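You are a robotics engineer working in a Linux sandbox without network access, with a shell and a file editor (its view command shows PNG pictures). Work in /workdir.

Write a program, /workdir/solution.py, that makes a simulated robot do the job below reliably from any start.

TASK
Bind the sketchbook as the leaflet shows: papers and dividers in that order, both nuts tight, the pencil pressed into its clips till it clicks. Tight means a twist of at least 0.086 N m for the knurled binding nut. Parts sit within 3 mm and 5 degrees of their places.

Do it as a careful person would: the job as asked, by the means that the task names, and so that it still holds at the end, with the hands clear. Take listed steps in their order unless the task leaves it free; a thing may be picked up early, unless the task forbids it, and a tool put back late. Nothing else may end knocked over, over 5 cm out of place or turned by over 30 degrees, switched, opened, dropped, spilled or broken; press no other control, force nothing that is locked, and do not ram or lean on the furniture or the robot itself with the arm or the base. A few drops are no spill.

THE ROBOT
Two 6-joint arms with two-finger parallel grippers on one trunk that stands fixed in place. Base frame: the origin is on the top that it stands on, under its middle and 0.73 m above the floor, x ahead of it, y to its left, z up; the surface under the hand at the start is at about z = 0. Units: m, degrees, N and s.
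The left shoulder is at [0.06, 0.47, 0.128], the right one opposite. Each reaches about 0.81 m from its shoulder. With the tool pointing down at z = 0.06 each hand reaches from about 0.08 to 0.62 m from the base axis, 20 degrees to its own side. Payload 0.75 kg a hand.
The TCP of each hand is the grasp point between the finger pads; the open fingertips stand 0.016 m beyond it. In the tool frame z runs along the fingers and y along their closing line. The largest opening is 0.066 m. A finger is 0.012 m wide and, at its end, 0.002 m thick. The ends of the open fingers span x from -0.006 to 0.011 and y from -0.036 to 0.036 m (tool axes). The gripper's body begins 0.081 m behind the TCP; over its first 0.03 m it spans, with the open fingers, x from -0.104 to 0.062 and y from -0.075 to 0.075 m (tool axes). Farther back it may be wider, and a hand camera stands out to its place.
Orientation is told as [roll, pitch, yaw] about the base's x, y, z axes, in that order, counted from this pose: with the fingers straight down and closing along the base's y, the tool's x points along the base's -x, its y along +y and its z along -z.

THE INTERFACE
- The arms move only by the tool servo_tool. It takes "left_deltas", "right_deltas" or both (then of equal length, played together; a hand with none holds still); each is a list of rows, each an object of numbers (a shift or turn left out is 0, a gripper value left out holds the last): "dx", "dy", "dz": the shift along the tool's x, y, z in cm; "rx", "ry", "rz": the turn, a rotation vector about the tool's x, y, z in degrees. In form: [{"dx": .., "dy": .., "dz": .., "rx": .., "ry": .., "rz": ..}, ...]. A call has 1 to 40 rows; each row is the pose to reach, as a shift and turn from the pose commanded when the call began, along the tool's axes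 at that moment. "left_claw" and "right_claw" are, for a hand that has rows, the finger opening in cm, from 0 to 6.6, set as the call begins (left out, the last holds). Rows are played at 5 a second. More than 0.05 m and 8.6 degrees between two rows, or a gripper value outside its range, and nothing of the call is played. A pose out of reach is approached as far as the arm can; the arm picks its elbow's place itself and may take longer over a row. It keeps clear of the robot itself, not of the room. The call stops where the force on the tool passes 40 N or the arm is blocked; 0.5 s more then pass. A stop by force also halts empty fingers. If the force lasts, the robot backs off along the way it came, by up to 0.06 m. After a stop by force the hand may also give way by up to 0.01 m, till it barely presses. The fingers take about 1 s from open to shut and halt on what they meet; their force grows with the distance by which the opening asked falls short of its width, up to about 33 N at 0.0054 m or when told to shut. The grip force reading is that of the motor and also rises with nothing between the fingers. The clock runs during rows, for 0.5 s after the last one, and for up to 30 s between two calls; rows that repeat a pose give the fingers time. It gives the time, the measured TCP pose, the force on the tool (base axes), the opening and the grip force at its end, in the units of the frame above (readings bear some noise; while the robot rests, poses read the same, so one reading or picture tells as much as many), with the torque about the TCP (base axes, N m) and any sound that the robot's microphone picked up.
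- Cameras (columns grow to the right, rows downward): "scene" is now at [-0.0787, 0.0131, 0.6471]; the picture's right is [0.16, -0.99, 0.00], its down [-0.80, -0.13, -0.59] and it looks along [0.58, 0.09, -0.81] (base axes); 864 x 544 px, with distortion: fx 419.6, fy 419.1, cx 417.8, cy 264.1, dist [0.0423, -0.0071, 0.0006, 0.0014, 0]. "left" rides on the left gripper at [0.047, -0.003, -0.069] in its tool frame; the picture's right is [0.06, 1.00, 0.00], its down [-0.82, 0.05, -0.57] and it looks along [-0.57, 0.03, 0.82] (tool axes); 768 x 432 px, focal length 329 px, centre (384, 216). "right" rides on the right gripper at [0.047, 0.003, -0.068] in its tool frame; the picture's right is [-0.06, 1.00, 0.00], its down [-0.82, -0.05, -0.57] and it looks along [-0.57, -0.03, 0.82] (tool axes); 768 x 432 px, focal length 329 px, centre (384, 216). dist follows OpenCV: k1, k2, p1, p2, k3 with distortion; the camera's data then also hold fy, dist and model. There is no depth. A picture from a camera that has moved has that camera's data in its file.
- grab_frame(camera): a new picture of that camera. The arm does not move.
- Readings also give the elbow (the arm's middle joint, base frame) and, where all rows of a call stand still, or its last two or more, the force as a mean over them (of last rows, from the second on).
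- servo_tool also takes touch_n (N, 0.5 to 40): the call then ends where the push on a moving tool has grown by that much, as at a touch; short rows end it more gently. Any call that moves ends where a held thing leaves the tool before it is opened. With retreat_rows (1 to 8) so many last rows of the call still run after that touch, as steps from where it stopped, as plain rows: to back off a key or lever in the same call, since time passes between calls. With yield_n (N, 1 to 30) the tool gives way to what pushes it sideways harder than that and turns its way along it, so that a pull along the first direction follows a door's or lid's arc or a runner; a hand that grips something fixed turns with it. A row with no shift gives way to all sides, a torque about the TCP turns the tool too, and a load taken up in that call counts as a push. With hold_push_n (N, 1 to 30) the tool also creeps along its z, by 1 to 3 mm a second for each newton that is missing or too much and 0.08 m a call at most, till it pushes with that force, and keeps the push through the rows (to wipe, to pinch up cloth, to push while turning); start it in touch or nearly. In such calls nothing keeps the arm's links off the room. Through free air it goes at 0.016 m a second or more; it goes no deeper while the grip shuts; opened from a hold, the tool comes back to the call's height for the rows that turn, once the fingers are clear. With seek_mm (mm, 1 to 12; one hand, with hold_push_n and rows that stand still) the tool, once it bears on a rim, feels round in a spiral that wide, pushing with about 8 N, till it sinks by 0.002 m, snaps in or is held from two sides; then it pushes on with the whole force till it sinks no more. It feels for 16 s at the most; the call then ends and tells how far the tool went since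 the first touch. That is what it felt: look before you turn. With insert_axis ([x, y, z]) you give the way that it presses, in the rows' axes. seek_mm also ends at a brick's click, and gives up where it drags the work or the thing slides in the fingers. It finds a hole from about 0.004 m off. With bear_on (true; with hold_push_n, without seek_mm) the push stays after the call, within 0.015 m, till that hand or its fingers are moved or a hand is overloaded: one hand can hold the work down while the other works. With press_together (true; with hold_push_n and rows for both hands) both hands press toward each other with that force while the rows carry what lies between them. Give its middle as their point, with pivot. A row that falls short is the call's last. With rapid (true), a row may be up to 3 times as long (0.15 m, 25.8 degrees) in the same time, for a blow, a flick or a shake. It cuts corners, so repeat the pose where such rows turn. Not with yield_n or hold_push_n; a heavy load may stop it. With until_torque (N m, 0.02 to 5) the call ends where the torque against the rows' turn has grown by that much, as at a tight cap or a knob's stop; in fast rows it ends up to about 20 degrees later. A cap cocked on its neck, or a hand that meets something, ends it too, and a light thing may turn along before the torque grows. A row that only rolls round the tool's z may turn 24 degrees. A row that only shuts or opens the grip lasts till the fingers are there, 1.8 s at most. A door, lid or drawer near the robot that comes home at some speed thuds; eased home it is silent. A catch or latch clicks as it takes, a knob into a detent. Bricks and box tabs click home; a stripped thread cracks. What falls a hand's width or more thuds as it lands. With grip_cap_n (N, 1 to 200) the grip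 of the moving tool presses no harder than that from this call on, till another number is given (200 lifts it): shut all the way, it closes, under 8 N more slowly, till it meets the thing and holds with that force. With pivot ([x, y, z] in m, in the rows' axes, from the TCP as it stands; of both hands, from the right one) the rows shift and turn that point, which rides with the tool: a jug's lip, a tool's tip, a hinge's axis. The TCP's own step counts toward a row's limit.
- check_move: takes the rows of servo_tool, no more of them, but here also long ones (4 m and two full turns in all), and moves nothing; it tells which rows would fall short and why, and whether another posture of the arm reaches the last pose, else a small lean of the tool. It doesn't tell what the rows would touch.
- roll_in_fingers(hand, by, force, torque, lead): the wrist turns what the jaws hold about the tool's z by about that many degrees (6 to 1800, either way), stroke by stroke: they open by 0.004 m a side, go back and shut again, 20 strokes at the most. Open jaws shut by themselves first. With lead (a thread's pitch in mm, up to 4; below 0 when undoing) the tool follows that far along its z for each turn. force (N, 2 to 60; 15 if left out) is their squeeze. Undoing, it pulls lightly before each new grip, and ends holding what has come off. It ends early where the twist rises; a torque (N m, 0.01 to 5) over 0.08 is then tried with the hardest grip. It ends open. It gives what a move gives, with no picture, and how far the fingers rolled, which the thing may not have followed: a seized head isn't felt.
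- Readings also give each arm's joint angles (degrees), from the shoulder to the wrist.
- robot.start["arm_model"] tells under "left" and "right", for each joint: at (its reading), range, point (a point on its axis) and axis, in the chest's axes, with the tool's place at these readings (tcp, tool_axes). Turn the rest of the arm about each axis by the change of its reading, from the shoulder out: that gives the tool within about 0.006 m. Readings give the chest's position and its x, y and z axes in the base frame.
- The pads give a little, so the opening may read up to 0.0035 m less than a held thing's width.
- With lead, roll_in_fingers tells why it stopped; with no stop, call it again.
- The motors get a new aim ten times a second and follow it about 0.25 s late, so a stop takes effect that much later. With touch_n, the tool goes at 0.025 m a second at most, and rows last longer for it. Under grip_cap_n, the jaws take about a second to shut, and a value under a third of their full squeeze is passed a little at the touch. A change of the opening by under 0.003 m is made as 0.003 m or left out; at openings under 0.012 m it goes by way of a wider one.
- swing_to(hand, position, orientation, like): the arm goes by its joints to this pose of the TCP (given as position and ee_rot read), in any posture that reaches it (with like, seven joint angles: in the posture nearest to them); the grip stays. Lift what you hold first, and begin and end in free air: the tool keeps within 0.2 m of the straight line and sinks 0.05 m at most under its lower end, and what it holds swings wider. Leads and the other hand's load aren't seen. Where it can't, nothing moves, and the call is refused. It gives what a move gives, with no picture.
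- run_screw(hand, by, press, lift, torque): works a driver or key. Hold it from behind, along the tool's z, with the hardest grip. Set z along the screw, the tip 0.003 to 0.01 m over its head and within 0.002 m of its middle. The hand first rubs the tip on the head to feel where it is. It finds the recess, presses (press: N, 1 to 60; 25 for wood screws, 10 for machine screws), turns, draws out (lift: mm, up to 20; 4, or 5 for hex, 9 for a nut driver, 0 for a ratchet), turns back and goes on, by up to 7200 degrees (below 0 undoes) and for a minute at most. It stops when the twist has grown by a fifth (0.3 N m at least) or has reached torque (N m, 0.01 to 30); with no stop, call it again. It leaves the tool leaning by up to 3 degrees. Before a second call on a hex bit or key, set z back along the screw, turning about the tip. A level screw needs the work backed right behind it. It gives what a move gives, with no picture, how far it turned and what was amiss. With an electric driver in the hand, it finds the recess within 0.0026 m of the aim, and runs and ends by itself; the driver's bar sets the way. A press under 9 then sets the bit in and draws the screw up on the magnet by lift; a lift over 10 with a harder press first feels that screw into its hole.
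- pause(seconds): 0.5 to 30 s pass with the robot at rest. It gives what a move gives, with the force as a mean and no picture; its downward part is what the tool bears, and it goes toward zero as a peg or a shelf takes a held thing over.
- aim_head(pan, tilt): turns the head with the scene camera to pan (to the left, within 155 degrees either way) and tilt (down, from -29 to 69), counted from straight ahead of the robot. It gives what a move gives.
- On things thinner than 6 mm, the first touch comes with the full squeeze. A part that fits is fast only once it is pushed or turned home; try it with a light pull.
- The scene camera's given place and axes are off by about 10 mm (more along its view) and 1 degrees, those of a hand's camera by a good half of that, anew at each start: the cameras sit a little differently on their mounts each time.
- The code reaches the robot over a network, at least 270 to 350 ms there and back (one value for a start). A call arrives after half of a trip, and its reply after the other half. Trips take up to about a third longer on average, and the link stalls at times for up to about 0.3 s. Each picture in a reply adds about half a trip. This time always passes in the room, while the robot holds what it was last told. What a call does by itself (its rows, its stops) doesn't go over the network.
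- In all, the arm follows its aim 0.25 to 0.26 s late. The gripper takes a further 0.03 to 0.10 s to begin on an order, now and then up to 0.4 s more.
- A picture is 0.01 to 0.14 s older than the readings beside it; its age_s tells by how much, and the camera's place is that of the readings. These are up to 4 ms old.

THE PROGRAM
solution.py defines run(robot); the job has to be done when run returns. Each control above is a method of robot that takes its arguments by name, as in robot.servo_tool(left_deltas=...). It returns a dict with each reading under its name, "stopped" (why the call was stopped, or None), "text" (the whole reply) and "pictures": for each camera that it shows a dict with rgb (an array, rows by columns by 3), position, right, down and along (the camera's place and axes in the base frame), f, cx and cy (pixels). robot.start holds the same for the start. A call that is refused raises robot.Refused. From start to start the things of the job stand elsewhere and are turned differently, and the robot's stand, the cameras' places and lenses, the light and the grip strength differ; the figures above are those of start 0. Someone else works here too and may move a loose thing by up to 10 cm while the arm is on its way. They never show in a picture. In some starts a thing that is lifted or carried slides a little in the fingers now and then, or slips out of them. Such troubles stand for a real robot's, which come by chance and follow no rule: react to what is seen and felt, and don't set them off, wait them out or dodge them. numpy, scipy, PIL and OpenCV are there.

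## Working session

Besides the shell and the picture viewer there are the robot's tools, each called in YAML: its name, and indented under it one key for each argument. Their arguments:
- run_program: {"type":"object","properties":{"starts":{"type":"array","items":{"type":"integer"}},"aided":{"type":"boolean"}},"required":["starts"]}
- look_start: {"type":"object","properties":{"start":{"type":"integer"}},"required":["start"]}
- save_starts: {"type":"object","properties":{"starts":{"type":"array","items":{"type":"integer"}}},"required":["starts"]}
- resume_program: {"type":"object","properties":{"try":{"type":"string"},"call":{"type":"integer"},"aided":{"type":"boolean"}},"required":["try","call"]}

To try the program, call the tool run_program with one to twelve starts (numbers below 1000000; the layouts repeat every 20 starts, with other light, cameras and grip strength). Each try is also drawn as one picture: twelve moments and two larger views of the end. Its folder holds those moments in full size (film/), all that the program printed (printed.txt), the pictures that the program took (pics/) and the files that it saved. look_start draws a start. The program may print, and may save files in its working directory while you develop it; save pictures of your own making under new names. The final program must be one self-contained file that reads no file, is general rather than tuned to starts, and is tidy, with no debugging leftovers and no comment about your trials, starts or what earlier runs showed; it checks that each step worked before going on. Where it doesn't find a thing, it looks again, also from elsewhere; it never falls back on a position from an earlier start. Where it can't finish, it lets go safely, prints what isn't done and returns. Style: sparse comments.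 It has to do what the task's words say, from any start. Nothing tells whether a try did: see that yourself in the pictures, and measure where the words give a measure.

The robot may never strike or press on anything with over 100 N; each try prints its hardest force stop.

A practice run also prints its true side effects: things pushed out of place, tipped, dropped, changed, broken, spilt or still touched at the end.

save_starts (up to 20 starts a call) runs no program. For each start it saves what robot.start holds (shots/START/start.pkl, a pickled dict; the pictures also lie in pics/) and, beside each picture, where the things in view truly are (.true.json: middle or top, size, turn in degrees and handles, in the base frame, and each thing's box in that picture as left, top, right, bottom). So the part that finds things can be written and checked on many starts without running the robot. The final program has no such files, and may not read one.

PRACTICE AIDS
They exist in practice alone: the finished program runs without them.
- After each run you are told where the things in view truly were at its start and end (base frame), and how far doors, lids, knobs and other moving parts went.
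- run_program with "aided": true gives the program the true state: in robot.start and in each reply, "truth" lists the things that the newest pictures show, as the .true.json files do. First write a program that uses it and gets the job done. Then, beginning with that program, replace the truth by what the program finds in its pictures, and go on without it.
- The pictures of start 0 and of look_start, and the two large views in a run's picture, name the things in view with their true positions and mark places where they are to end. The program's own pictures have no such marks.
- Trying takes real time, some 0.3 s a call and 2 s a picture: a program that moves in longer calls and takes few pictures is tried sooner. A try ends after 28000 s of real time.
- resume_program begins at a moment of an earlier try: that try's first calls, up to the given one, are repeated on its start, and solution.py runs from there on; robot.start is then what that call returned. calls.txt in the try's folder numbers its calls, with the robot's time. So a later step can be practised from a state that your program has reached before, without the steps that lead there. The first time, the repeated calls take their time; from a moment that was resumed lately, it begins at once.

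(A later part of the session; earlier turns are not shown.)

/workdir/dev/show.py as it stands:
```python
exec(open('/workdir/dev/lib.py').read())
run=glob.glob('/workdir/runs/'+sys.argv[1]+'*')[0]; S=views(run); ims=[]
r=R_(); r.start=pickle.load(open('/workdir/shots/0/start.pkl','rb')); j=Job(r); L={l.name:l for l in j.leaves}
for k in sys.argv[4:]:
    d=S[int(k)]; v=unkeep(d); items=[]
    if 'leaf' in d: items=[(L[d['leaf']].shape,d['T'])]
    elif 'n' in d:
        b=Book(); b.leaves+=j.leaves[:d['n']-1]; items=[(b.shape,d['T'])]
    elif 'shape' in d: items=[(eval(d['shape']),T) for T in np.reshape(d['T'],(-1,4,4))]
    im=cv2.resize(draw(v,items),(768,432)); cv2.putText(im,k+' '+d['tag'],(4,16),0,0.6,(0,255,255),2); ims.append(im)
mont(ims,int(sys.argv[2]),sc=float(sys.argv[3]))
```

```bash
cd /workdir; cat src/e_job.py src/z_main.py dev/dbg.py dev/res.py dev/build.sh
```

```text
BENCH = flat([0.22, 0.015, 0], -90 * DEG)
CRUISE = 0.085
# The wrist's torque, its friction included, at which a nut counts as tight.
TIGHT = 0.3


def grasp(T, flip, along, depth):
    """The tool's pose for a grip across a thing's long edges, with the fingertips depth below its underside."""
    return T @ flat([0, 0, 0], np.pi * flip) @ hand_down([along, 0, TIP - depth], 0)


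def level(T, z):
    return flat([*T[:2, 3], z], yaw_of(T))


def turned(T):
    return T @ flat([0, 0, 0], np.pi)


def raised(T, z):
    return shifted(T, EZ * max(0, z - T[2, 3]))


class Job:
    def __init__(self, robot):
        self.robot = robot
        self.left, self.right = self.arms = [Arm(robot, side) for side in ('left', 'right')]
        self.book = Book()
        self.leaves = [Leaf('white block', 'white', 8 * MM, 20), Leaf('red divider', 'red', 2 * MM, 8, tab=True),
                       Leaf('brown block', 'brown', 8 * MM, 20), Leaf('yellow divider', 'yellow', 2 * MM, 8, tab=True),
                       Leaf('black block', 'black', 8 * MM, 20), Leaf('front cover', 'blue', 4 * MM, 20),
                       Leaf('spine strip', 'walnut', 4 * MM, 20, 16 * MM)]
        self.scene = None

    def travel(self, arm, goal, height=CRUISE):
        """Goes up, across and down, once the other arm is out of the way."""
        other = self.arms[arm is self.left]
        if abs(other.tool[1, 3] - goal[1, 3]) < 0.3 or other.tool[1, 3] * other.sign < 0.2:
            self.park(other, 0.33 if goal[1, 3] * other.sign < 0.06 else 0.5)
        self.cross(arm, goal, height)

    def cross(self, arm, goal, height=CRUISE):
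        way = [raised(T, height) for T in (arm.tool, goal) if T[2, 3] < height - 3 * MM]
        arm.move(*way, goal)

    def park(self, arm, out=0.5):
        self.cross(arm, hand_down([0.3, out * arm.sign, 0.22 if out > 0.4 else 0.15], -(out < 0.4) * arm.sign * 90 * DEG))

    def survey(self):
        for arm in self.arms:
            self.park(arm)
        self.robot.aim_head(pan=0, tilt=55)
        pic = self.robot.grab_frame(camera='scene')['pictures']['scene']
        self.scene = View(pic, given_pose(pic))
        keep('scene', self.scene)  #D

    def spot(self, leaf, z):
        """Finds a leaf in the scene picture; of the covers only the front one has a label in its middle."""
        def allowed(places):
            blue = sample(cv2.blur(self.scene.likeness('blue'), (3, 3)), self.scene.pixel(places))
            return 1 if leaf.colour != 'blue' else blue if leaf is self.book.leaves[0] else 1 - 0.7 * blue
        score, top = find_bar(self.scene, leaf.colour, (LENGTH, leaf.width), np.array([0.3, 0, z + leaf.thick]),
                              (0.22, 0.5), np.arange(-180, 0, 4) * DEG, 2.5 * MM, allowed)
        log('spot', leaf.name, score, top[:3, 3] * 1e3, yaw_of(top) / DEG)  #D
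        if score < 0.3:
            raise Trouble(f'the {leaf.name} is not in sight')
        return shifted(top, -EZ * leaf.thick)

    def free_place(self):
        """Where on the table the book has room and both arms reach it well."""
        res = 2.5 * MM
        table, _, grid = self.scene.plan(self.scene.likeness('table'), BENCH[:3, 3], (0.2, 0.25), res)
        under = np.all(np.abs(apply(inv(self.book.pose), grid)[..., :2]) < [LENGTH / 2 + 8 * MM, WIDTH / 2 + 8 * MM], -1)
        bare = cv2.morphologyEx(((table > 0.3) | under).astype(np.uint8), cv2.MORPH_CLOSE, np.ones((4, 4)))
        room = cv2.erode(bare, np.ones((int((LENGTH + 16 * MM) / res), int(WIDTH / res))))
        room = cv2.distanceTransform(room, cv2.DIST_L2, 3) * res
        cost = np.linalg.norm((grid - BENCH[:3, 3]) * [1, 1.5, 0], axis=2) + 4 * np.maximum(0, 30 * MM - room) + (room == 0)
        k = np.unravel_index(np.argmin(cost + (grid[..., 0] < 0.16)), cost.shape)
        log('free', grid[k] * 1e3, room[k] * 1e3)  #D
        return frame(grid[k], BENCH[:3, :3])

    def see_book(self, arm, learn=None):
        book, view = self.book, arm.look()
        seat = book.seat(book.top)
        score, guess = find_leaf(view, book.top, book.pose @ seat, 0.04, 9)
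        if score < 0.4:
            keep('nobook', view)  #D
            raise Trouble('the book is not where it was')
        found = max((book.fit(view, T @ inv(seat), spread(10, 10, 4, 4)) for T in (guess, turned(guess))),
                    key=lambda f: sum(book.find_posts(view, f.pose, 3 * MM)[0]))
        if learn is not None:
            arm.learn(view, found, 0, learn)
        log('book', score, found.share, gap(book.pose, found.pose) * U6, arm.errors[:6] / DEG)  #D
        keep('book', view, T=found.pose, n=len(book.leaves))  #D
        book.pose = level(found.pose, 0)

    def place_book(self):
        """Moves the book to where both arms can work on it."""
        book = self.book
        seen = book.pose
        arm = self.arms[int(seen[1, 3] < 0.01)]

        def best_flip(*poses):
            def cost(flip):
                qs = [arm.solve(raised(grasp(T, flip, 0, 0), CRUISE)) for T in poses]
                return np.inf if any(q is None for q in qs) else sum(abs(q[5]) for q in qs) + np.ptp([q[5] for q in qs])
            return min((0, 1), key=cost)
        place = self.free_place()
        self.travel(arm, grasp(seen, best_flip(seen), -0.02, -0.075))
        self.see_book(arm, False)
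        flip = best_flip(book.pose, place)
        for along, height in ((-0.02, 0.06), (0, 0.015)):
            self.cross(arm, grasp(book.pose, flip, along, -height), 0)
            self.see_book(arm, True)
        place = shifted(place, book.pose[:3, 3] - seen[:3, 3])
        start, end = (grasp(T, flip, 0, 0) for T in (book.pose, place))
        arm.land(shifted(start, -EZ * 0.5 * MM))
        log('at', arm.miss(start) * U6)  #D
        arm.grip(0, 20)
        log('opening', arm.opening)  #D
        arm.move(shifted(start, EZ * 0.045), shifted(end, EZ * 0.045), shifted(end, EZ * 6 * MM), pace=0.02)
        arm.move(shifted(end, -EZ * MM), pace=0.005)
        arm.grip(OPEN)
        book.pose = place
        arm.move(raised(end, CRUISE))

    def calibrate(self, arm):
        for k, (along, yaw, height) in enumerate([(-0.05, 0, 0.1), (-0.02, 35, 0.065), (-0.02, -35, 0.065), (0, 0, 0.065)]):
            goal = self.book.pose @ flat([0, 0, 0], yaw * DEG) @ grasp(np.eye(4), arm is self.right, along, -height)
            if arm.solve(goal) is not None:
                self.travel(arm, goal, 0.07)
                self.see_book(arm, k > 0)

    def pick(self, arm, leaf):
        """Takes a leaf by its long edges; gives its pose in the tool's frame."""
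        flip = arm is self.right
        for height in (0.06, 0.018):
            goal = shifted(grasp(leaf.pose, flip, -0.022, 2 * MM), EZ * height)
            self.travel(arm, goal, CRUISE * (height > 0.03))
            view = arm.look()
            score, guess = find_leaf(view, leaf, leaf.pose, 0.04, 9)
            found = fit_leaf(view, leaf, guess, spread(10, 1.5, 1, 4))
            sides = [stands_out(view, apply(T, leaf.holes + EZ * leaf.thick), HOLE_RADIUS) for T in (found.pose, turned(found.pose))]
            log(leaf.name, score, found.share, sides, gap(leaf.pose, found.pose) * U6)  #D
            keep('pick', view, T=found.pose, leaf=leaf.name)  #D
            leaf.pose = level(found.pose, RISER)
        goal = grasp(leaf.pose, flip, -0.022, 2 * MM)
        arm.grip(min(OPEN, leaf.width + 14 * MM))
        arm.land(goal, short=0.5 * MM)
        log('at', arm.miss(goal) * U6)  #D
        goal = arm.tool
        arm.grip(0, leaf.squeeze)
        log('opening', arm.opening * 1e3, arm.reply[arm.side + '_grasp_force'])  #D
        return inv(goal) @ leaf.pose

    def see_held(self, arm, leaf, held):
        view = arm.look()
        found = fit_leaf(view, leaf, arm.tool @ held, spread(3, 3, 3, 3))
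        log('  held', found.share, gap(held, inv(arm.tool) @ found.pose) * U6)  #D
        keep('held', view, T=found.pose, leaf=leaf.name)  #D
        view.hide(apply(found.pose, leaf.corners()))
        return view, inv(arm.tool) @ found.pose

    def thread(self, arm, leaf, held):
        book = self.book

        def over(z, aside=0):
            return book.pose @ frame([0, POSTS[0, 1] - leaf.holes[0, 1] - aside, POST_TOP + z]) @ inv(held)

        def holes():
            return apply(inv(book.pose) @ arm.tool @ held, leaf.holes) - POSTS - EZ * POST_TOP
        aside = 31 * MM if leaf.width == WIDTH else 19 * MM
        self.travel(arm, over(12 * MM, aside), 0.07)
        for attempt in range(6):
            arm.move(over(8 * MM, aside), pace=0.01)
            view, held = self.see_held(arm, leaf, held)
            score, guess = book.find_posts(view, book.pose)
            found = book.fit_posts(view, guess, spread(10, 0.7, 0.4, 4))
            log('  posts', score, found.share, gap(book.pose, found.pose) * U6)  #D
            keep('posts', view, T=found.pose, n=len(book.leaves))  #D
            book.pose = shifted(level(found.pose, 0), apply(found.pose, POSTS.mean(0) + EZ * POST_TOP)
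                                - apply(level(found.pose, 0), POSTS.mean(0) + EZ * POST_TOP))
            middle = apply(held, leaf.holes.mean(0))
            arm.move(over(7 * MM), pace=0.01)
            ok = arm.line_up(over(-0.5 * MM), middle)
            log('  lined', ok, holes().ravel() * 1e3)  #D
            for _ in range(2):
                arm.sink(apply(over(-4 * MM), middle)[2], middle)
                log('  down', holes().ravel() * 1e3)  #D
                if not -2.5 * MM < holes()[:, 2].mean() < -0.7 * MM:
                    break
            view, held = self.see_held(arm, leaf, held)
            log('  seen', holes().ravel() * 1e3)  #D
            if holes()[:, 2].max() < -1.8 * MM:
                break
            arm.move(shifted(arm.tool, EZ * 12 * MM), pace=0.01)
        else:
            raise Trouble(f'the {leaf.name} does not go onto the posts')
        tips = -apply(inv(held), EZ * TIP)[2]
        goal = over(book.height + tips + 1.5 * MM - POST_TOP)
        arm.move(goal, pace=0.004)
        log('  lowered', holes().ravel() * 1e3, arm.miss(goal) * U6)  #D
        arm.grip(min(OPEN, leaf.width + 10 * MM))
        arm.move(raised(shifted(arm.tool, EZ * 0.03), 0.07), pace=0.015)
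        arm.grip(OPEN)
        book.leaves.append(leaf)
        book.pose = level(book.pose, 0)
        arm.move(grasp(book.pose, arm is self.right, -0.03, -max(0.07, book.height + 0.05)))
        view = arm.look()
        seat = book.pose @ book.seat(leaf)
        found = fit_leaf(view, leaf, seat, spread(3, 3, 3, 3))
        log('  lies', found.share, gap(seat, found.pose) * U6)  #D
        keep('lies', view, T=found.pose, leaf=leaf.name, B=book.pose)  #D

    def do(self):
        for arm in self.arms:
            arm.swing(arm.solve(hand_down([0.3, 0.5 * arm.sign, 0.22], 0)))
            arm.find_fingers()
        self.survey()
        for leaf in self.leaves:
            leaf.pose = self.spot(leaf, RISER)
        self.book.pose = self.spot(self.book.top, 0)
        self.place_book()
        self.calibrate(self.right)
        seen = self.book.pose
        self.calibrate(self.left)
        self.right.base = self.book.pose @ inv(seen)
        mark(self, 'ready')  #D
        for leaf in self.leaves:
            arm = self.arms[int(leaf.pose[1, 3] < 0)]
            if leaf.width < WIDTH and yaw_of(leaf.pose) > -90 * DEG:
                leaf.pose = turned(leaf.pose)
            self.thread(arm, leaf, self.pick(arm, leaf))
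            mark(self, leaf.name)  #D
        self.survey()
        mark(self, 'stacked')  #D


def run(robot):
    Job(robot).do()


import pickle
U6=np.r_[[1e3]*3,[1/DEG]*3]
np.set_printoptions(precision=2, suppress=True, linewidth=220)
SAVE=[]; LOG=[]; CLOCK=[None]
def keep(tag,view,**k):
    SAVE.append(dict(tag=tag,png=cv2.imencode('.png',view.rgb.astype(np.uint8))[1],pose=view.pose,free=cv2.imencode('.png',view.free.astype(np.uint8))[1],f=view.focal,c=view.centre,dist=view.dist,**k))
def fmt(x):
    if isinstance(x,(float,np.floating)): return '%.2f'%x
    if isinstance(x,(list,tuple)) and len(x) and isinstance(x[0],(float,np.floating)): x=np.array(x)
    if isinstance(x,np.ndarray): return '['+' '.join('%.2f'%v if abs(v)<10 else '%.1f'%v for v in x.ravel())+']'
    return str(x)
def log(*a):
    t=max(a.reply['time_s'] for a in CLOCK[0].arms) if CLOCK[0] else 0
    LOG.append('%4.0f #%d '%(t,len(SAVE))+' '.join(fmt(x) for x in a))
_run=run; _init=Job.__init__; _print=print
def print(*a): log('PRINT',*a); _print(*a)
def init(self,robot): _init(self,robot); CLOCK[0]=self
Job.__init__=init
TRACE=[]; _play=Arm.play
def play(self,aims,**k):
    a0,q0=self.aim.copy(),self.q.copy()
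    try: return _play(self,aims,**k)
    finally: TRACE.append(dict(side=self.side,t=self.reply['time_s'],a0=a0,q0=q0,aims=np.array(aims),q=self.q.copy(),slack=self.slack(self.q),opt=list(k),tool=self.tool,F=self.reply[self.side+'_force']))
Arm.play=play
CALLS=[0]; TRUTH={}; MARKS={}; RESUME=None
class Proxy:
    def __init__(s,r): s._r=r
    def __getattr__(s,n):
        f=getattr(s._r,n)
        if n in('start','Refused') or not callable(f): return f
        def call(**k):
            CALLS[0]+=1; r=f(**k)
            for t in r.get('truth',None) or []: TRUTH[t['name']+(str(np.round(t['centre'],2)) if 'nut' in t['name'] else '')]=t
            return r
        return call
def dump(o):
    if isinstance(o,(Job,Arm,Book,Leaf)):
        if id(o) in DUMPED: return {'@ref':id(o)}
        DUMPED.add(id(o)); return {'@':type(o).__name__,'@id':id(o),'d':{k:dump(v) for k,v in o.__dict__.items() if k!='robot'}}
    if isinstance(o,View): return None
    if isinstance(o,list): return [dump(x) for x in o]
    if isinstance(o,dict): return {k:dump(v) for k,v in o.items() if k!='pictures'}
    return o
def load(o,robot,seen):
    if isinstance(o,dict) and '@ref' in o: return seen[o['@ref']]
    if isinstance(o,dict) and '@' in o:
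        x=seen[o['@id']]=object.__new__(globals()[o['@']]); x.robot=robot
        for k,v in o['d'].items(): setattr(x,k,load(v,robot,seen))
        return x
    if isinstance(o,list): return [load(x,robot,seen) for x in o]
    if isinstance(o,dict): return {k:load(v,robot,seen) for k,v in o.items()}
    return o
DUMPED=set()
def mark(job,name):
    DUMPED.clear(); MARKS[name]=dict(call=CALLS[0],state=dump(job),truth=dict(TRUTH)); log('MARK',name,'call',CALLS[0])
def run(robot):
    robot=Proxy(robot)
    try:
        if RESUME:
            import base64; m=pickle.loads(base64.b64decode(RESUME)); CALLS[0]=m['call']; TRUTH.update(m['truth'])
            job=CLOCK[0]=load(m['state'],robot,{}); resumed(job)
        else: _run(robot)
    except BaseException:
        import traceback; LOG.append(traceback.format_exc()); raise
    finally:
        pickle.dump(MARKS,open('marks.pkl','wb')); pickle.dump(TRACE,open('trace.pkl','wb')); pickle.dump(SAVE,open('views.pkl','wb')); open('log.txt','w').write('\n'.join(LOG)+'\n')
import pickle,sys,glob,base64,os
run=glob.glob('/workdir/runs/'+sys.argv[1]+'*')[0]; m=pickle.load(open(run+'/marks.pkl','rb'))[sys.argv[2]]
os.system('sh /workdir/dev/build.sh '+sys.argv[3])
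open('/workdir/solution.py','a').write('\nRESUME=%r\n'%base64.b64encode(pickle.dumps(m)))
print(os.path.basename(run),'call',m['call'])
cd /workdir; cat src/*.py dev/dbg.py $1 > solution.py; python -c "import ast;ast.parse(open('solution.py').read())"
```

resume_program:
  try: "024_start2"
  call: 481

```text
start 2: the program ran to its end; ended at 949 s after 55 calls; force stops 0; side effects: book black is still touched; book yellow is still touched; book front is still touched; picture: runs/025_start2/film.png
truly, at the start (base frame, m): back cover middle [0.319, -0.018, 0.025], turned -166.0 degrees; white paper block middle [0.344, 0.305, 0.03], turned -90.0 degrees; red divider card middle [0.32, -0.248, 0.027], turned -95.0 degrees; brown paper block middle [0.431, 0.305, 0.03], turned -90.0 degrees; yellow divider card middle [0.233, -0.24, 0.027], turned -95.0 degrees; black paper block middle [0.257, 0.305, 0.03], turned -90.0 degrees; front cover middle [0.407, -0.256, 0.033], turned -95.0 degrees; walnut spine strip middle [0.332, -0.124, 0.028], turned -5.0 degrees; knurled binding nut middle [0.245, 0.18, 0.025], turned -90.0 degrees; knurled binding nut middle [0.3, 0.18, 0.025], turned -90.0 degrees; orange pocket pencil middle [0.405, 0.18, 0.029], turned 0.0 degrees; cover parts board middle [0.328, -0.22, 0.016], turned -95.0 degrees; paper parts board middle [0.35, 0.275, 0.016], turned -90.0 degrees; leaflet middle [0.618, -0.011, 0.133], turned -90.0 degrees
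truly, at the end (base frame, m): back cover middle [0.226, 0.032, 0.025], turned -89.0 degrees; white paper block middle [0.226, 0.033, 0.008], turned -89.0 degrees; red divider card middle [0.226, 0.029, 0.013], turned -88.0 degrees; brown paper block middle [0.226, 0.032, 0.018], turned -88.0 degrees; yellow divider card middle [0.226, 0.028, 0.023], turned -88.0 degrees; black paper block middle [0.226, 0.032, 0.028], turned -88.0 degrees; front cover middle [0.226, 0.033, 0.039], turned -88.0 degrees; walnut spine strip middle [0.245, 0.033, 0.038], turned 91.0 degrees; knurled binding nut middle [0.244, 0.088, 0.046], turned -2.0 degrees; orange pocket pencil middle [0.405, 0.18, 0.029], turned 0.0 degrees; cover parts board middle [0.328, -0.22, 0.016], turned -95.0 degrees; paper parts board middle [0.35, 0.275, 0.016], turned -90.0 degrees; leaflet middle [0.618, -0.011, 0.133], turned -90.0 degrees
```

```bash
cd /workdir; cat src/b_view.py src/c_parts.py src/c_small.py
```

```text
# Colours are log(R/G), log(B/G) and log brightness, with the table top as the reference.
TABLE = np.array([-0.19, -0.11, 0.0])
HUES = {'blue': (-0.28, 0.35), 'brown': (0.26, -0.46), 'orange': (0.52, -0.60), 'red': (0.93, -0.10),
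        'yellow': (0.17, -1.10), 'walnut': (0.36, -0.28), 'brass': (0.14, -0.85), 'table': (-0.19, -0.11)}
GAMMA = 2.2


def sample(img, uv):
    shape = uv.shape[:-1]
    uv = uv.astype(np.float32).reshape(shape[0], -1, 2)
    out = cv2.remap(img, uv, None, cv2.INTER_LINEAR, borderMode=cv2.BORDER_REPLICATE)
    return out.reshape(shape + img.shape[2:])


def step(x, width):
    return 0.5 + 0.5 * np.tanh(x / width)


def given_pose(pic):
    return frame(pic['position'], Rotation.from_matrix(np.c_[pic['right'], pic['down'], pic['along']]).as_matrix())


class View:
    """A picture with the camera's pose and a mask of the pixels that nothing of the robot hides."""

    def __init__(self, pic, pose):
        self.rgb = pic['rgb'].astype(np.float32)
        self.pose = pose
        self.focal = np.array([pic['f'], pic.get('fy', pic['f'])])
        self.centre = np.array([pic['cx'], pic['cy']]) - 0.5
        self.dist = np.array(pic.get('dist', np.zeros(5)), float)
        self.free = np.zeros(self.rgb.shape[:2], np.float32)
        self.free[3:-3, 3:-3] = 1
        log = np.log(cv2.GaussianBlur(self.rgb, (0, 0), 1.0) + 6)
        tone = np.dstack([log[..., 0] - log[..., 1], log[..., 2] - log[..., 1], log.mean(2)])
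        few = tone[::3, ::3].reshape(-1, 3)
        green = few[(few[:, 0] < -0.09) & (few[:, 1] < -0.02) & (few[:, 1] > -0.3) & (few[:, 2] > 3.9)]
        table = np.median(green, 0) if len(green) > 300 else TABLE + [0, 0, 4.8]
        self.tone = (tone - table + TABLE).astype(np.float32)
        self.maps = {}

    @property
    def eye(self):
        return self.pose[:3, 3]

    def pixel(self, pts):
        c = (np.asarray(pts, float) - self.eye) @ self.pose[:3, :3]
        xy = np.clip(c[..., :2] / np.maximum(c[..., 2:], 1e-3), -2.5, 2.5)
        if self.dist.any():
            k1, k2, p1, p2, k3 = self.dist
            x, y = xy[..., 0], xy[..., 1]
            r2 = x * x + y * y
            near = np.minimum(r2, 2.5)
            k = 1 + near * (k1 + near * (k2 + near * k3))
            xy = np.stack([x * k + 2 * p1 * x * y + p2 * (r2 + 2 * x * x), y * k + p1 * (r2 + 2 * y * y) + 2 * p2 * x * y], -1)
        return xy * self.focal + self.centre

    def hide(self, pts, margin=3, flat=False):
        """Masks the convex hull of these points, or of these pixels if flat."""
        uv = pts if flat else self.pixel(pts)
        hull = cv2.convexHull(np.round(uv).astype(np.int32))
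        cv2.fillConvexPoly(self.free, hull, 0)
        cv2.polylines(self.free, [hull], True, 0, 2 * margin + 1)

    def shows(self, pts):
        return sample(self.free, self.pixel(pts)) > 0.99

    def likeness(self, colour):
        if colour not in self.maps:
            a, b, light = self.tone.transpose(2, 0, 1)
            if colour in HUES:
                size = np.hypot(*HUES[colour])
                ca, cb = np.array(HUES[colour]) / size
                along, across = (a * ca + b * cb) / size, np.abs(a * cb - b * ca)
                like = step(along - 0.55, 0.12) * step(1.8 - along, 0.2) * step(0.06 + 0.11 * size - across, 0.035)
            else:
                like = step(0.11 - np.hypot(a, b - 0.01), 0.03)
                if colour == 'white':
                    like = like * step(light - 0.2, 0.1)
                elif colour == 'black':
                    like = like * step(-0.62 - light, 0.12)
            self.maps[colour] = like.astype(np.float32)
        return self.maps[colour]

    def grain(self):
        """The direction of edges, as cosine and sine of twice its angle, and their strength from 0 to 1."""
        if 'grain' not in self.maps:
            log = np.log(cv2.GaussianBlur(self.rgb, (0, 0), 0.8) + 12)
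            log = 2 * log - log.mean(2, keepdims=True)
            gx, gy = (cv2.Sobel(log, -1, *order, scale=1 / 8) for order in ((1, 0), (0, 1)))
            grain = np.dstack([(gx * gx - gy * gy).sum(2), 2 * (gx * gy).sum(2), (gx * gx + gy * gy).sum(2)])
            grain = cv2.GaussianBlur(grain, (0, 0), 0.8)
            grain /= grain[..., 2:] + 4 * np.median(grain[self.free > 0, 2]) + 3e-4
            self.maps['grain'] = grain * self.free[..., None]
        return self.maps['grain']

    def ground(self, uv, z):
        """Where the ray through a pixel of an undistorted picture meets the level plane at z."""
        ray = self.pose[:3, :3] @ np.r_[(uv - self.centre) / self.focal, 1]
        return self.eye + ray * (z - self.eye[2]) / min(ray[2], -1e-3)

    def plan(self, img, middle, half, res):
        """The picture laid out on the level plane through middle: rows along y, columns along x."""
        xs, ys = (np.arange(-round(h / res), round(h / res) + 1) * res for h in half)
        grid = np.stack(np.broadcast_arrays(xs[None], ys[:, None], 0.0), -1) + middle
        uv = self.pixel(grid)
        return sample(img, uv), (sample(self.free, uv) > 0.99).astype(np.float32), grid

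    def edges(self, img, uv, normal, reach, falling):
        """Offsets and strengths of the three clearest edges along each normal."""
        s = np.arange(-reach - 2.5, reach + 2.6, 0.5)
        at = uv[:, None] + s[None, :, None] * normal[:, None]
        side = (normal[:, ::-1] * [1, -1])[:, None]
        profile = sum(sample(img, at + t * side) for t in (-1.5, 0, 1.5)) / 3
        if not falling:
            level = profile.mean(axis=(1, 2), keepdims=True) + 8
            profile = (profile / level) ** GAMMA * level / GAMMA
        slope = gaussian_filter1d(profile, 1.7, axis=1, order=1, mode='nearest') * 2
        slope = np.maximum(-slope, 0) if falling else np.linalg.norm(slope.reshape(*at.shape[:2], -1), axis=2)
        a, b, c = slope[:, 3:-5], slope[:, 4:-4], slope[:, 5:-3]
        peaks = np.where((b > a) & (b >= c) & (sample(self.free, at)[:, 4:-4] > 0.99), b, 0)
        offsets = s[4:-4] + 0.25 * (a - c) / np.minimum(a - 2 * b + c, -1e-9)
        best = np.argsort(-peaks, axis=1)[:, :3]
        return np.take_along_axis(offsets, best, 1), np.take_along_axis(peaks, best, 1)


def line(a, b, out, gauge=3 * MM):
    """Rows of point, tangent and outward direction along a straight edge."""
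    a, b = np.array(a, float), np.array(b, float)
    n = max(2, int(norm(b - a) / gauge))
    t = (np.arange(n)[:, None] + 0.5) / n
    return np.hstack([a + t * (b - a), np.tile(np.r_[unit(b - a), out], (n, 1))])


def ring(centre, radius, n, start=0.0, sweep=2 * np.pi):
    t = start + (np.arange(n) + 0.5) / max(n, 1) * sweep
    out = np.c_[np.cos(t), np.sin(t), np.zeros(n)]
    return np.hstack([centre + radius * out, np.cross(EZ, out), out])


def rod(a, b, radius, eye, gauge=2 * MM):
    a, b = np.array(a, float), np.array(b, float)
    side = unit(np.cross(b - a, eye - a))
    return np.vstack([line(a + s * radius * side, b + s * radius * side, s * side, gauge) for s in (1, -1)])


def lathe(centre, profile, eye, gauge):
    """The outline, seen from above, of an upright turned body; profile lists radius and height from the bottom up."""
    eye = eye - centre
    far, azimuth = max(norm(eye[:2]), 1e-6), np.arctan2(eye[1], eye[0])
    walls = list(zip(profile, profile[1:]))
    limits = [np.arccos(np.clip((r - (r - r1) / (z1 - z) * (eye[2] - z)) / far, -1, 1)) for (r, z), (r1, z1) in walls]
    rows = []
    for side in (1, -1):
        for ((r, z), (r1, z1)), limit in zip(walls, limits):
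            out = np.array([np.cos(azimuth + side * limit), np.sin(azimuth + side * limit), 0])
            if 0 < limit < np.pi:
                rows.append(line(centre + r * out + EZ * z, centre + r1 * out + EZ * z1, out, gauge))
        for (r, z), a, b in zip(profile, [0] + limits, limits + [np.pi]):
            rows.append(ring(centre + EZ * z, r, max(0, round((b - a) * r / gauge * 2)), azimuth + side * a, side * (b - a)))
    return np.vstack(rows)


def prism(corners, low, high, eye, rims=True):
    """The outline of an upright prism, with the top rims of the walls that face the eye."""
    edges = []
    for a, b in zip(corners, np.roll(corners, -1, axis=0)):
        out = unit(np.array([b[1] - a[1], a[0] - b[0], 0]))
        facing = out[:2] @ (eye[:2] - a)
        wall = facing * (high - low) / max(norm(eye - [*(a + b) / 2, high]) ** 2, 1e-9)
        edges.append(line([*a, low if facing > 0 else high], [*b, low if facing > 0 else high], out))
        if rims and wall > 0.012:
            edges.append(line([*a, high], [*b, high], out))
    return np.vstack(edges)


class Fit:
    def __init__(self, pose, info, hits, seen):
        self.pose, self.info, self.hits, self.seen = pose, info, hits, seen
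        self.share = hits / max(seen, 1)


def fit(view, shape, pose, spread, reaches, colour=None, prior=None):
    """Moves a thing's pose till its edges lie on those of the picture or of a colour's region.

    spread gives the standard deviations of the prior pose: three shifts and three turns in base axes.
    """
    prior = pose if prior is None else prior
    stiff = np.diag(1 / np.asarray(spread, float) ** 2)
    img, faint = (view.likeness(colour), 0.04) if colour else (view.rgb, 1.5)
    info, hits, seen = np.zeros((6, 6)), 0, 0
    for reach in reaches:
        rows = shape(apply(inv(pose), view.eye))
        rows = rows[view.shows(apply(pose, rows[:, :3]))] if len(rows) else rows
        if len(rows) < 4:
            return Fit(pose, info, 0, 0)
        pts = apply(pose, rows[:, :3])
        uv = view.pixel(pts)
        normal = unit(view.pixel(pts + 1e-4 * rows[:, 3:6] @ pose[:3, :3].T) - uv)[:, ::-1] * [1, -1]
        outward = view.pixel(pts + 1e-4 * rows[:, 6:9] @ pose[:3, :3].T) - uv
        normal *= np.where((normal * outward).sum(1) < 0, -1, 1)[:, None]
        offsets, strength = view.edges(img, uv, normal, reach, colour is not None)
        clear = strength > np.maximum(faint, 0.2 * strength[:, :1])
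        for scale in np.array([0.6, 0.4, 0.25, 0.2]) * reach:
            pts = apply(pose, rows[:, :3])
            now = view.pixel(pts)
            miss = offsets - ((now - uv) * normal).sum(1)[:, None]
            pick = np.argmax(np.where(clear, np.sqrt(strength) / (1 + (miss / scale) ** 2), -1), 1)[:, None]
            miss, found, power = (np.take_along_axis(x, pick, 1)[:, 0] for x in (miss, clear, strength))
            J = np.stack([((view.pixel(pts + 1e-5 * e) - now) * normal).sum(1) / 1e-5 for e in np.eye(3)], 1)
            J = np.hstack([J, np.cross(pts - pose[:3, 3], J)])
            w = found * np.minimum(1, power / (3 * faint)) / (1 + (miss / scale) ** 2) ** 2 / max(0.7, reach / 4) ** 2
            info = J.T @ (J * w[:, None])
            pose = nudged(pose, np.linalg.solve(info + stiff, J.T @ (w * miss) + stiff @ gap(pose, prior)))
        hits, seen = int((found & (np.abs(miss) < max(0.9, reach / 4))).sum()), len(rows)
    return Fit(pose, info, hits, seen)


def spread(across, height, tilt, yaw):
    return np.array([across * MM, across * MM, height * MM, tilt * DEG, tilt * DEG, yaw * DEG])


def find_bar(view, colour, size, middle, half, yaws, res=1.5 * MM, allowed=None):
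    """Best match of a coloured rectangle on a level plane: its score from 0 to 1 and its pose."""
    length, width = size
    pad = length / 2 + 10 * MM
    like, free, grid = view.plan(view.likeness(colour), middle, np.add(half, pad), res)
    n = int(pad / res)
    y, x = np.mgrid[-n:n + 1, -n:n + 1] * res
    best = (0.0, flat(middle, yaws[0]))
    for yaw in yaws:
        u, v = x * np.cos(yaw) + y * np.sin(yaw), y * np.cos(yaw) - x * np.sin(yaw)
        beyond = np.maximum(np.abs(u) - length / 2, np.abs(v) - width / 2)
        score = 1
        for band, value in (((beyond < 0) & (beyond > -9 * MM), like), ((beyond > MM) & (beyond < 8 * MM), 1 - like)):
            band = (band / band.sum()).astype(np.float32)
            shown = cv2.matchTemplate(free, band, cv2.TM_CCORR)
            score = score * cv2.matchTemplate(value * free, band, cv2.TM_CCORR) / np.maximum(shown, 0.45)
        places = grid[n:-n, n:-n]
        if allowed:
            score = score * allowed(places)
        k = np.unravel_index(np.argmax(score), score.shape)
        if score[k] > best[0]:
            best = (float(score[k]), flat(places[k], yaw))
    return best



LENGTH, WIDTH = 160 * MM, 56 * MM
POSTS = np.array([[-55, 19.5, 0], [55, 19.5, 0]]) * MM
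POST_TOP, POST_RADIUS, HOLE_RADIUS = 50 * MM, 2.55 * MM, 3 * MM
RISER = 26 * MM


def rectangle(length, width):
    return np.array([[-1, -1], [1, -1], [1, 1], [-1, 1]]) * [length / 2, width / 2]


def box(length, width, low, high):
    return np.array([[*corner, z] for corner in rectangle(length, width) for z in (low, high)])


class Leaf:
    """A flat part. Its frame is in the middle of its underside, x toward the tabs, y toward the spine."""

    def __init__(self, name, colour, thick, squeeze, width=WIDTH, tab=False):
        self.name, self.colour, self.thick, self.squeeze, self.width, self.tab = name, colour, thick, squeeze, width, tab
        self.holes = POSTS * [1, width == WIDTH, 0]
        self.pose = None

    def outline(self, eye, rims=False):
        rows = prism(rectangle(LENGTH, self.width), 0, self.thick, eye, rims)
        return rows[rows[:, 0] < LENGTH / 2 - 0.1 * MM] if self.tab else rows

    def shape(self, eye):
        return np.vstack([self.outline(eye, True)] + [ring(h + EZ * self.thick, HOLE_RADIUS, 12) for h in self.holes])

    def corners(self):
        return box(LENGTH + 16 * MM * self.tab, self.width, 0, self.thick)


def post_outline(post, base, eye):
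    profile = [(POST_RADIUS, base + MM), (POST_RADIUS, POST_TOP - 1.5 * MM), (1.5 * MM, POST_TOP)]
    rows = lathe(post, profile, eye, 1.2 * MM)
    return rows[rows[:, 2] > base + 1.01 * MM]


def stands_out(view, spots, radius):
    """How much the colour at these spots differs from that round them, on average."""
    spots = spots[view.shows(spots)]
    if not len(spots):
        return 0.0
    inner, outer = (sample(view.tone, view.pixel(spots[:, None] + ring(0, k * radius, 10)[:, :3])) for k in (0.5, 1.9))
    return float(np.linalg.norm(inner - np.median(outer, 1, keepdims=True), axis=2).mean())


def fit_leaf(view, leaf, guess, room, shape=None):
    rough = fit(view, leaf.outline, guess, room, (20, 12, 6), leaf.colour)
    return fit(view, shape or leaf.shape, rough.pose, room, (6, 3.5, 2.5, 2.5), prior=guess)


def find_leaf(view, leaf, near, half, turn):
    """The best match for a leaf that lies level at the height of near, within half and turn of it."""
    yaws = yaw_of(near) + np.arange(-turn, turn + 1, 3) * DEG
    score, top = find_bar(view, leaf.colour, (LENGTH, leaf.width), near[:3, 3] + EZ * leaf.thick, (half, half), yaws)
    return score, shifted(top, -EZ * leaf.thick)


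class Book:
    """The back cover and what is stacked on it."""

    def __init__(self):
        self.leaves = [Leaf('back cover', 'blue', 4 * MM, 20)]
        self.pose = None

    @property
    def height(self):
        return sum(leaf.thick for leaf in self.leaves)

    def seat(self, leaf):
        """Where a leaf lies, or is to lie, in the book's frame."""
        below = self.leaves[:self.leaves.index(leaf)] if leaf in self.leaves else self.leaves
        return frame(POSTS[0] - leaf.holes[0] + EZ * sum(other.thick for other in below))

    @property
    def top(self):
        return [leaf for leaf in self.leaves if leaf.width == WIDTH][-1]

    def posts(self, eye):
        return np.vstack([post_outline(post, max(self.height, 20 * MM), eye) for post in POSTS])

    def shape(self, eye):
        seat = self.seat(self.top)[:3, 3]
        return np.vstack([self.top.outline(eye - seat, True) + np.r_[seat, np.zeros(6)], self.posts(eye)])

    def fit(self, view, guess, room):
        seat = self.seat(self.top)
        rough = fit(view, self.top.outline, guess @ seat, room, (20, 12, 6), self.top.colour)
        return fit(view, self.shape, rough.pose @ inv(seat), room, (9, 6, 3.5, 2.5, 2.5), prior=guess)

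    def find_posts(self, view, near, half=14 * MM):
        """Matches the outlines of the posts against the brass in the picture: their scores from 0 to 1 and the pose."""
        steps = np.arange(-half, half + 1e-6, 0.5 * MM)
        shifts = np.stack(np.broadcast_arrays(steps[:, None], steps[None], 0.0), -1).reshape(-1, 1, 3)
        scores = []
        for post in POSTS:
            rows = post_outline(post, 37 * MM, apply(inv(near), view.eye))
            inner, outer = (view.pixel(apply(near, rows[:, :3] + k * rows[:, 6:] + shifts)) for k in (-0.9 * MM, 1.2 * MM))
            shown = sample(view.free, inner) * sample(view.free, outer)
            brass = view.likeness('brass')
            match = (shown * sample(brass, inner) * (1 - sample(brass, outer))).sum(1)
            scores.append((match / np.maximum(shown.sum(1), 0.6 * len(rows))).reshape(len(steps), -1))
        scores[1] = cv2.dilate(scores[1], np.ones((3, 1)))
        row = np.argmax(scores[0].max(1) + scores[1].max(1))
        ys = [steps[np.argmax(score[row])] for score in scores]
        yaw = (ys[1] - ys[0]) / (POSTS[1, 0] - POSTS[0, 0])
        return [score[row].max() for score in scores], near @ flat([steps[row] + yaw * POSTS[0, 1], np.mean(ys), 0], yaw)

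    def fit_posts(self, view, guess, room):
        rough = fit(view, self.posts, guess, room, (5, 3), 'brass')
        return fit(view, self.shape, rough.pose, room, (3, 2.5, 2), prior=guess)


# The nut's frame is in the middle of its knurled head, with z up and the collar below.
NUT_RADIUS, NUT_HALF, COLLAR_RADIUS, NUT_FOOT, BORE = np.array([10.3, 4.5, 6.7, 8.5, 2.88]) * MM
BOARD = 18 * MM
TIPPED = 51.5 * DEG
NUT_FACE = np.vstack([ring(EZ * NUT_HALF, 9.9 * MM, 36), ring(EZ * NUT_HALF, BORE, 24)])
NUT_EDGES = np.vstack([NUT_FACE, ring(-EZ * NUT_HALF, NUT_RADIUS, 24), ring(-EZ * NUT_FOOT, COLLAR_RADIUS, 24),
                       ring(-EZ * NUT_FOOT, BORE, 18)]
                      + [line(p[:3] - EZ * NUT_HALF, p[:3] + EZ * NUT_HALF, p[6:], 2.9 * MM) for p in ring(0, NUT_RADIUS, 16)])


def nut_edges(eye):
    """The nut's rims and ribs that it doesn't hide itself."""
    rays = NUT_EDGES[:, None, :3] + unit(eye - NUT_EDGES[:, :3])[:, None] * np.array([0.7, 1.5, 3, 6, 10])[:, None] * MM
    radius, z = np.linalg.norm(rays[..., :2], axis=2), rays[..., 2]
    solid = (z < NUT_HALF) & (z > -NUT_FOOT) & (radius < np.where(z > -NUT_HALF, NUT_RADIUS, COLLAR_RADIUS))
    return NUT_EDGES[~solid.any(1)]


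def fit_nut(view, guesses, room):
    return max((fit(view, lambda eye: NUT_FACE, T, room, (8, 4, 2.5, 2)) for T in guesses), key=lambda found: found.hits)


def nut_rests(step):
    """The ways a nut can rest, as turns and heights over its floor: upright, upside down, tipped, on its side."""
    yield np.eye(3), NUT_FOOT
    yield rot(EY * np.pi), NUT_HALF
    for tilt in (TIPPED, 90 * DEG):
        for azimuth in np.arange(0, 360, step) * DEG:
            yield rot(EZ * azimuth) @ rot(EY * tilt), NUT_RADIUS * np.sin(tilt) + NUT_HALF * np.cos(tilt)


def nut_scores(view, pose, shifts):
    """How well the picture's edges run as those of a nut at this pose, for each shift of it."""
    rows = nut_edges(apply(inv(pose), view.eye))
    at, uv = view.pixel(apply(pose, rows[:, :3])), view.pixel(pose[:3, 3])
    along = view.pixel(apply(pose, rows[:, :3] + MM * rows[:, 3:6])) - at
    weight, angle = np.linalg.norm(along, axis=1), 2 * np.arctan2(along[:, 1], along[:, 0])
    places = view.pixel(pose[:3, 3] + shifts) - uv
    size, reach = (int(min(np.abs(d).max(), 150)) + 2 for d in (at - uv, places))
    x, y = np.clip(np.round(at - uv + size).astype(int), 0, 2 * size).T
    patch = sample(view.grain()[..., :2], uv + np.mgrid[-size - reach:size + reach + 1, -size - reach:size + reach + 1].T)
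    axis = view.pixel(apply(pose, EZ * MM)) - uv
    lengthwise = np.cos(angle - 2 * np.arctan2(axis[1], axis[0])) > 0
    scores = []
    for part in (weight * lengthwise, weight * ~lengthwise):
        template = np.zeros((2 * size + 1, 2 * size + 1, 2), np.float32)
        np.add.at(template, (y, x), -np.c_[np.cos(angle), np.sin(angle)] * (part / max(part.sum(), 1))[:, None])
        scores.append(sample(cv2.matchTemplate(patch, template, cv2.TM_CCORR), places + reach))
    return 0.75 * np.min(scores, 0) + 0.25 * np.max(scores, 0)


def match_nut(views, near, half, step=15):
    """The best match, on the table or on a board, for a nut that the first view shows near this point."""
    shifts = np.mgrid[-20:21, -20:21, 0:1].T[0] * half / 20
    best = (-1.0, None)
    for floor in (0, BOARD):
        for R, height in nut_rests(step):
            pose = frame(views[0].ground(views[0].pixel(near), floor + height), R)
            scores = sum(nut_scores(view, pose, shifts) for view in views) / len(views)
            k = np.unravel_index(np.argmax(scores), scores.shape)
            if scores[k] > best[0]:
                best = (float(scores[k]), shifted(pose, shifts[k]))
    return best


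def find_nuts(view, allowed, count=12):
    """Matches for nuts where edges of all directions come together, the best first."""
    scale = view.focal[0] / norm(view.ground(view.centre - [0, 120], BOARD) - view.eye)
    grain = cv2.GaussianBlur(view.grain(), (0, 0), 0.7 * NUT_RADIUS * scale)
    grey = cv2.GaussianBlur(step(0.22 - np.hypot(*view.tone[..., :2].transpose(2, 0, 1)), 0.04), (0, 0), 0.5 * NUT_RADIUS * scale)
    busy = (grain[..., 2] - 0.7 * np.linalg.norm(grain[..., :2], axis=2)) * grey * view.free
    peaks = np.argwhere((busy == cv2.dilate(busy, np.ones((11, 11)))) & (busy > 0.06))
    places = [view.ground(uv, BOARD) for uv in peaks[np.argsort(-busy[tuple(peaks.T)])][:, ::-1]]
    return sorted((match_nut([view], p, 10 * MM, 24) for p in list(filter(allowed, places))[:count]), key=lambda m: -m[0])
```

```bash
cd /workdir; cat runs/025_start2/log.txt; python dev/show.py 025 3 0.6 0 1 2 3 4 5
```

```text
 865 #0 holder 56.00
 867 #0 nut 1.00 [258.8 97.4 48.0]
 891 #1    [0.11 0.15 0.11 0.09 0.09 0.14 0.15 0.10 0.16 0.12 0.13 0.14]
 891 #1    [0.13 0.15 0.12 0.16 0.09 0.10 0.17 0.09 0.10 0.08 0.12 0.08]
 891 #1    [20.0 19.6 19.6 19.6 19.6 19.6 19.6 19.6 19.6 19.6 19.6 19.6]
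 891 #1 [-2.61 -1.62 1.72 5.98 1.36 95.3]
 893 #2 MARK t0 call 500
 895 #2 nut 0.95 [257.6 98.2 47.7]
 918 #3    [0.19 0.20 0.17 0.15 0.14 0.19 0.15 0.19 0.20 0.21 0.18 0.18]
 918 #3    [0.21 0.28 0.18 0.17 0.16 0.15 0.14 0.27 0.15 0.25 0.16 0.26]
 918 #3    [19.6 19.6 19.6 19.6 19.6 19.6 19.6 19.6 19.6 19.6 19.6 19.6]
 918 #3 [-3.66 -1.03 1.40 4.42 2.37 95.3]
 921 #4 MARK t1 call 518
 923 #4 nut 0.97 [257.6 98.5 47.5]
 946 #5    [0.15 0.14 0.13 0.11 0.16 0.16 0.17 0.18 0.22 0.13 0.20 0.22]
 946 #5    [0.21 0.15 0.03 0.14 0.12 0.22 0.16 0.11 0.24 0.05 0.22 0.29]
 946 #5    [19.6 19.6 19.6 19.6 19.6 19.6 19.6 19.6 19.6 19.6 19.6 19.6]
 946 #5 [-4.60 -0.29 0.66 2.40 2.20 95.1]
 948 #6 MARK t2 call 536
```

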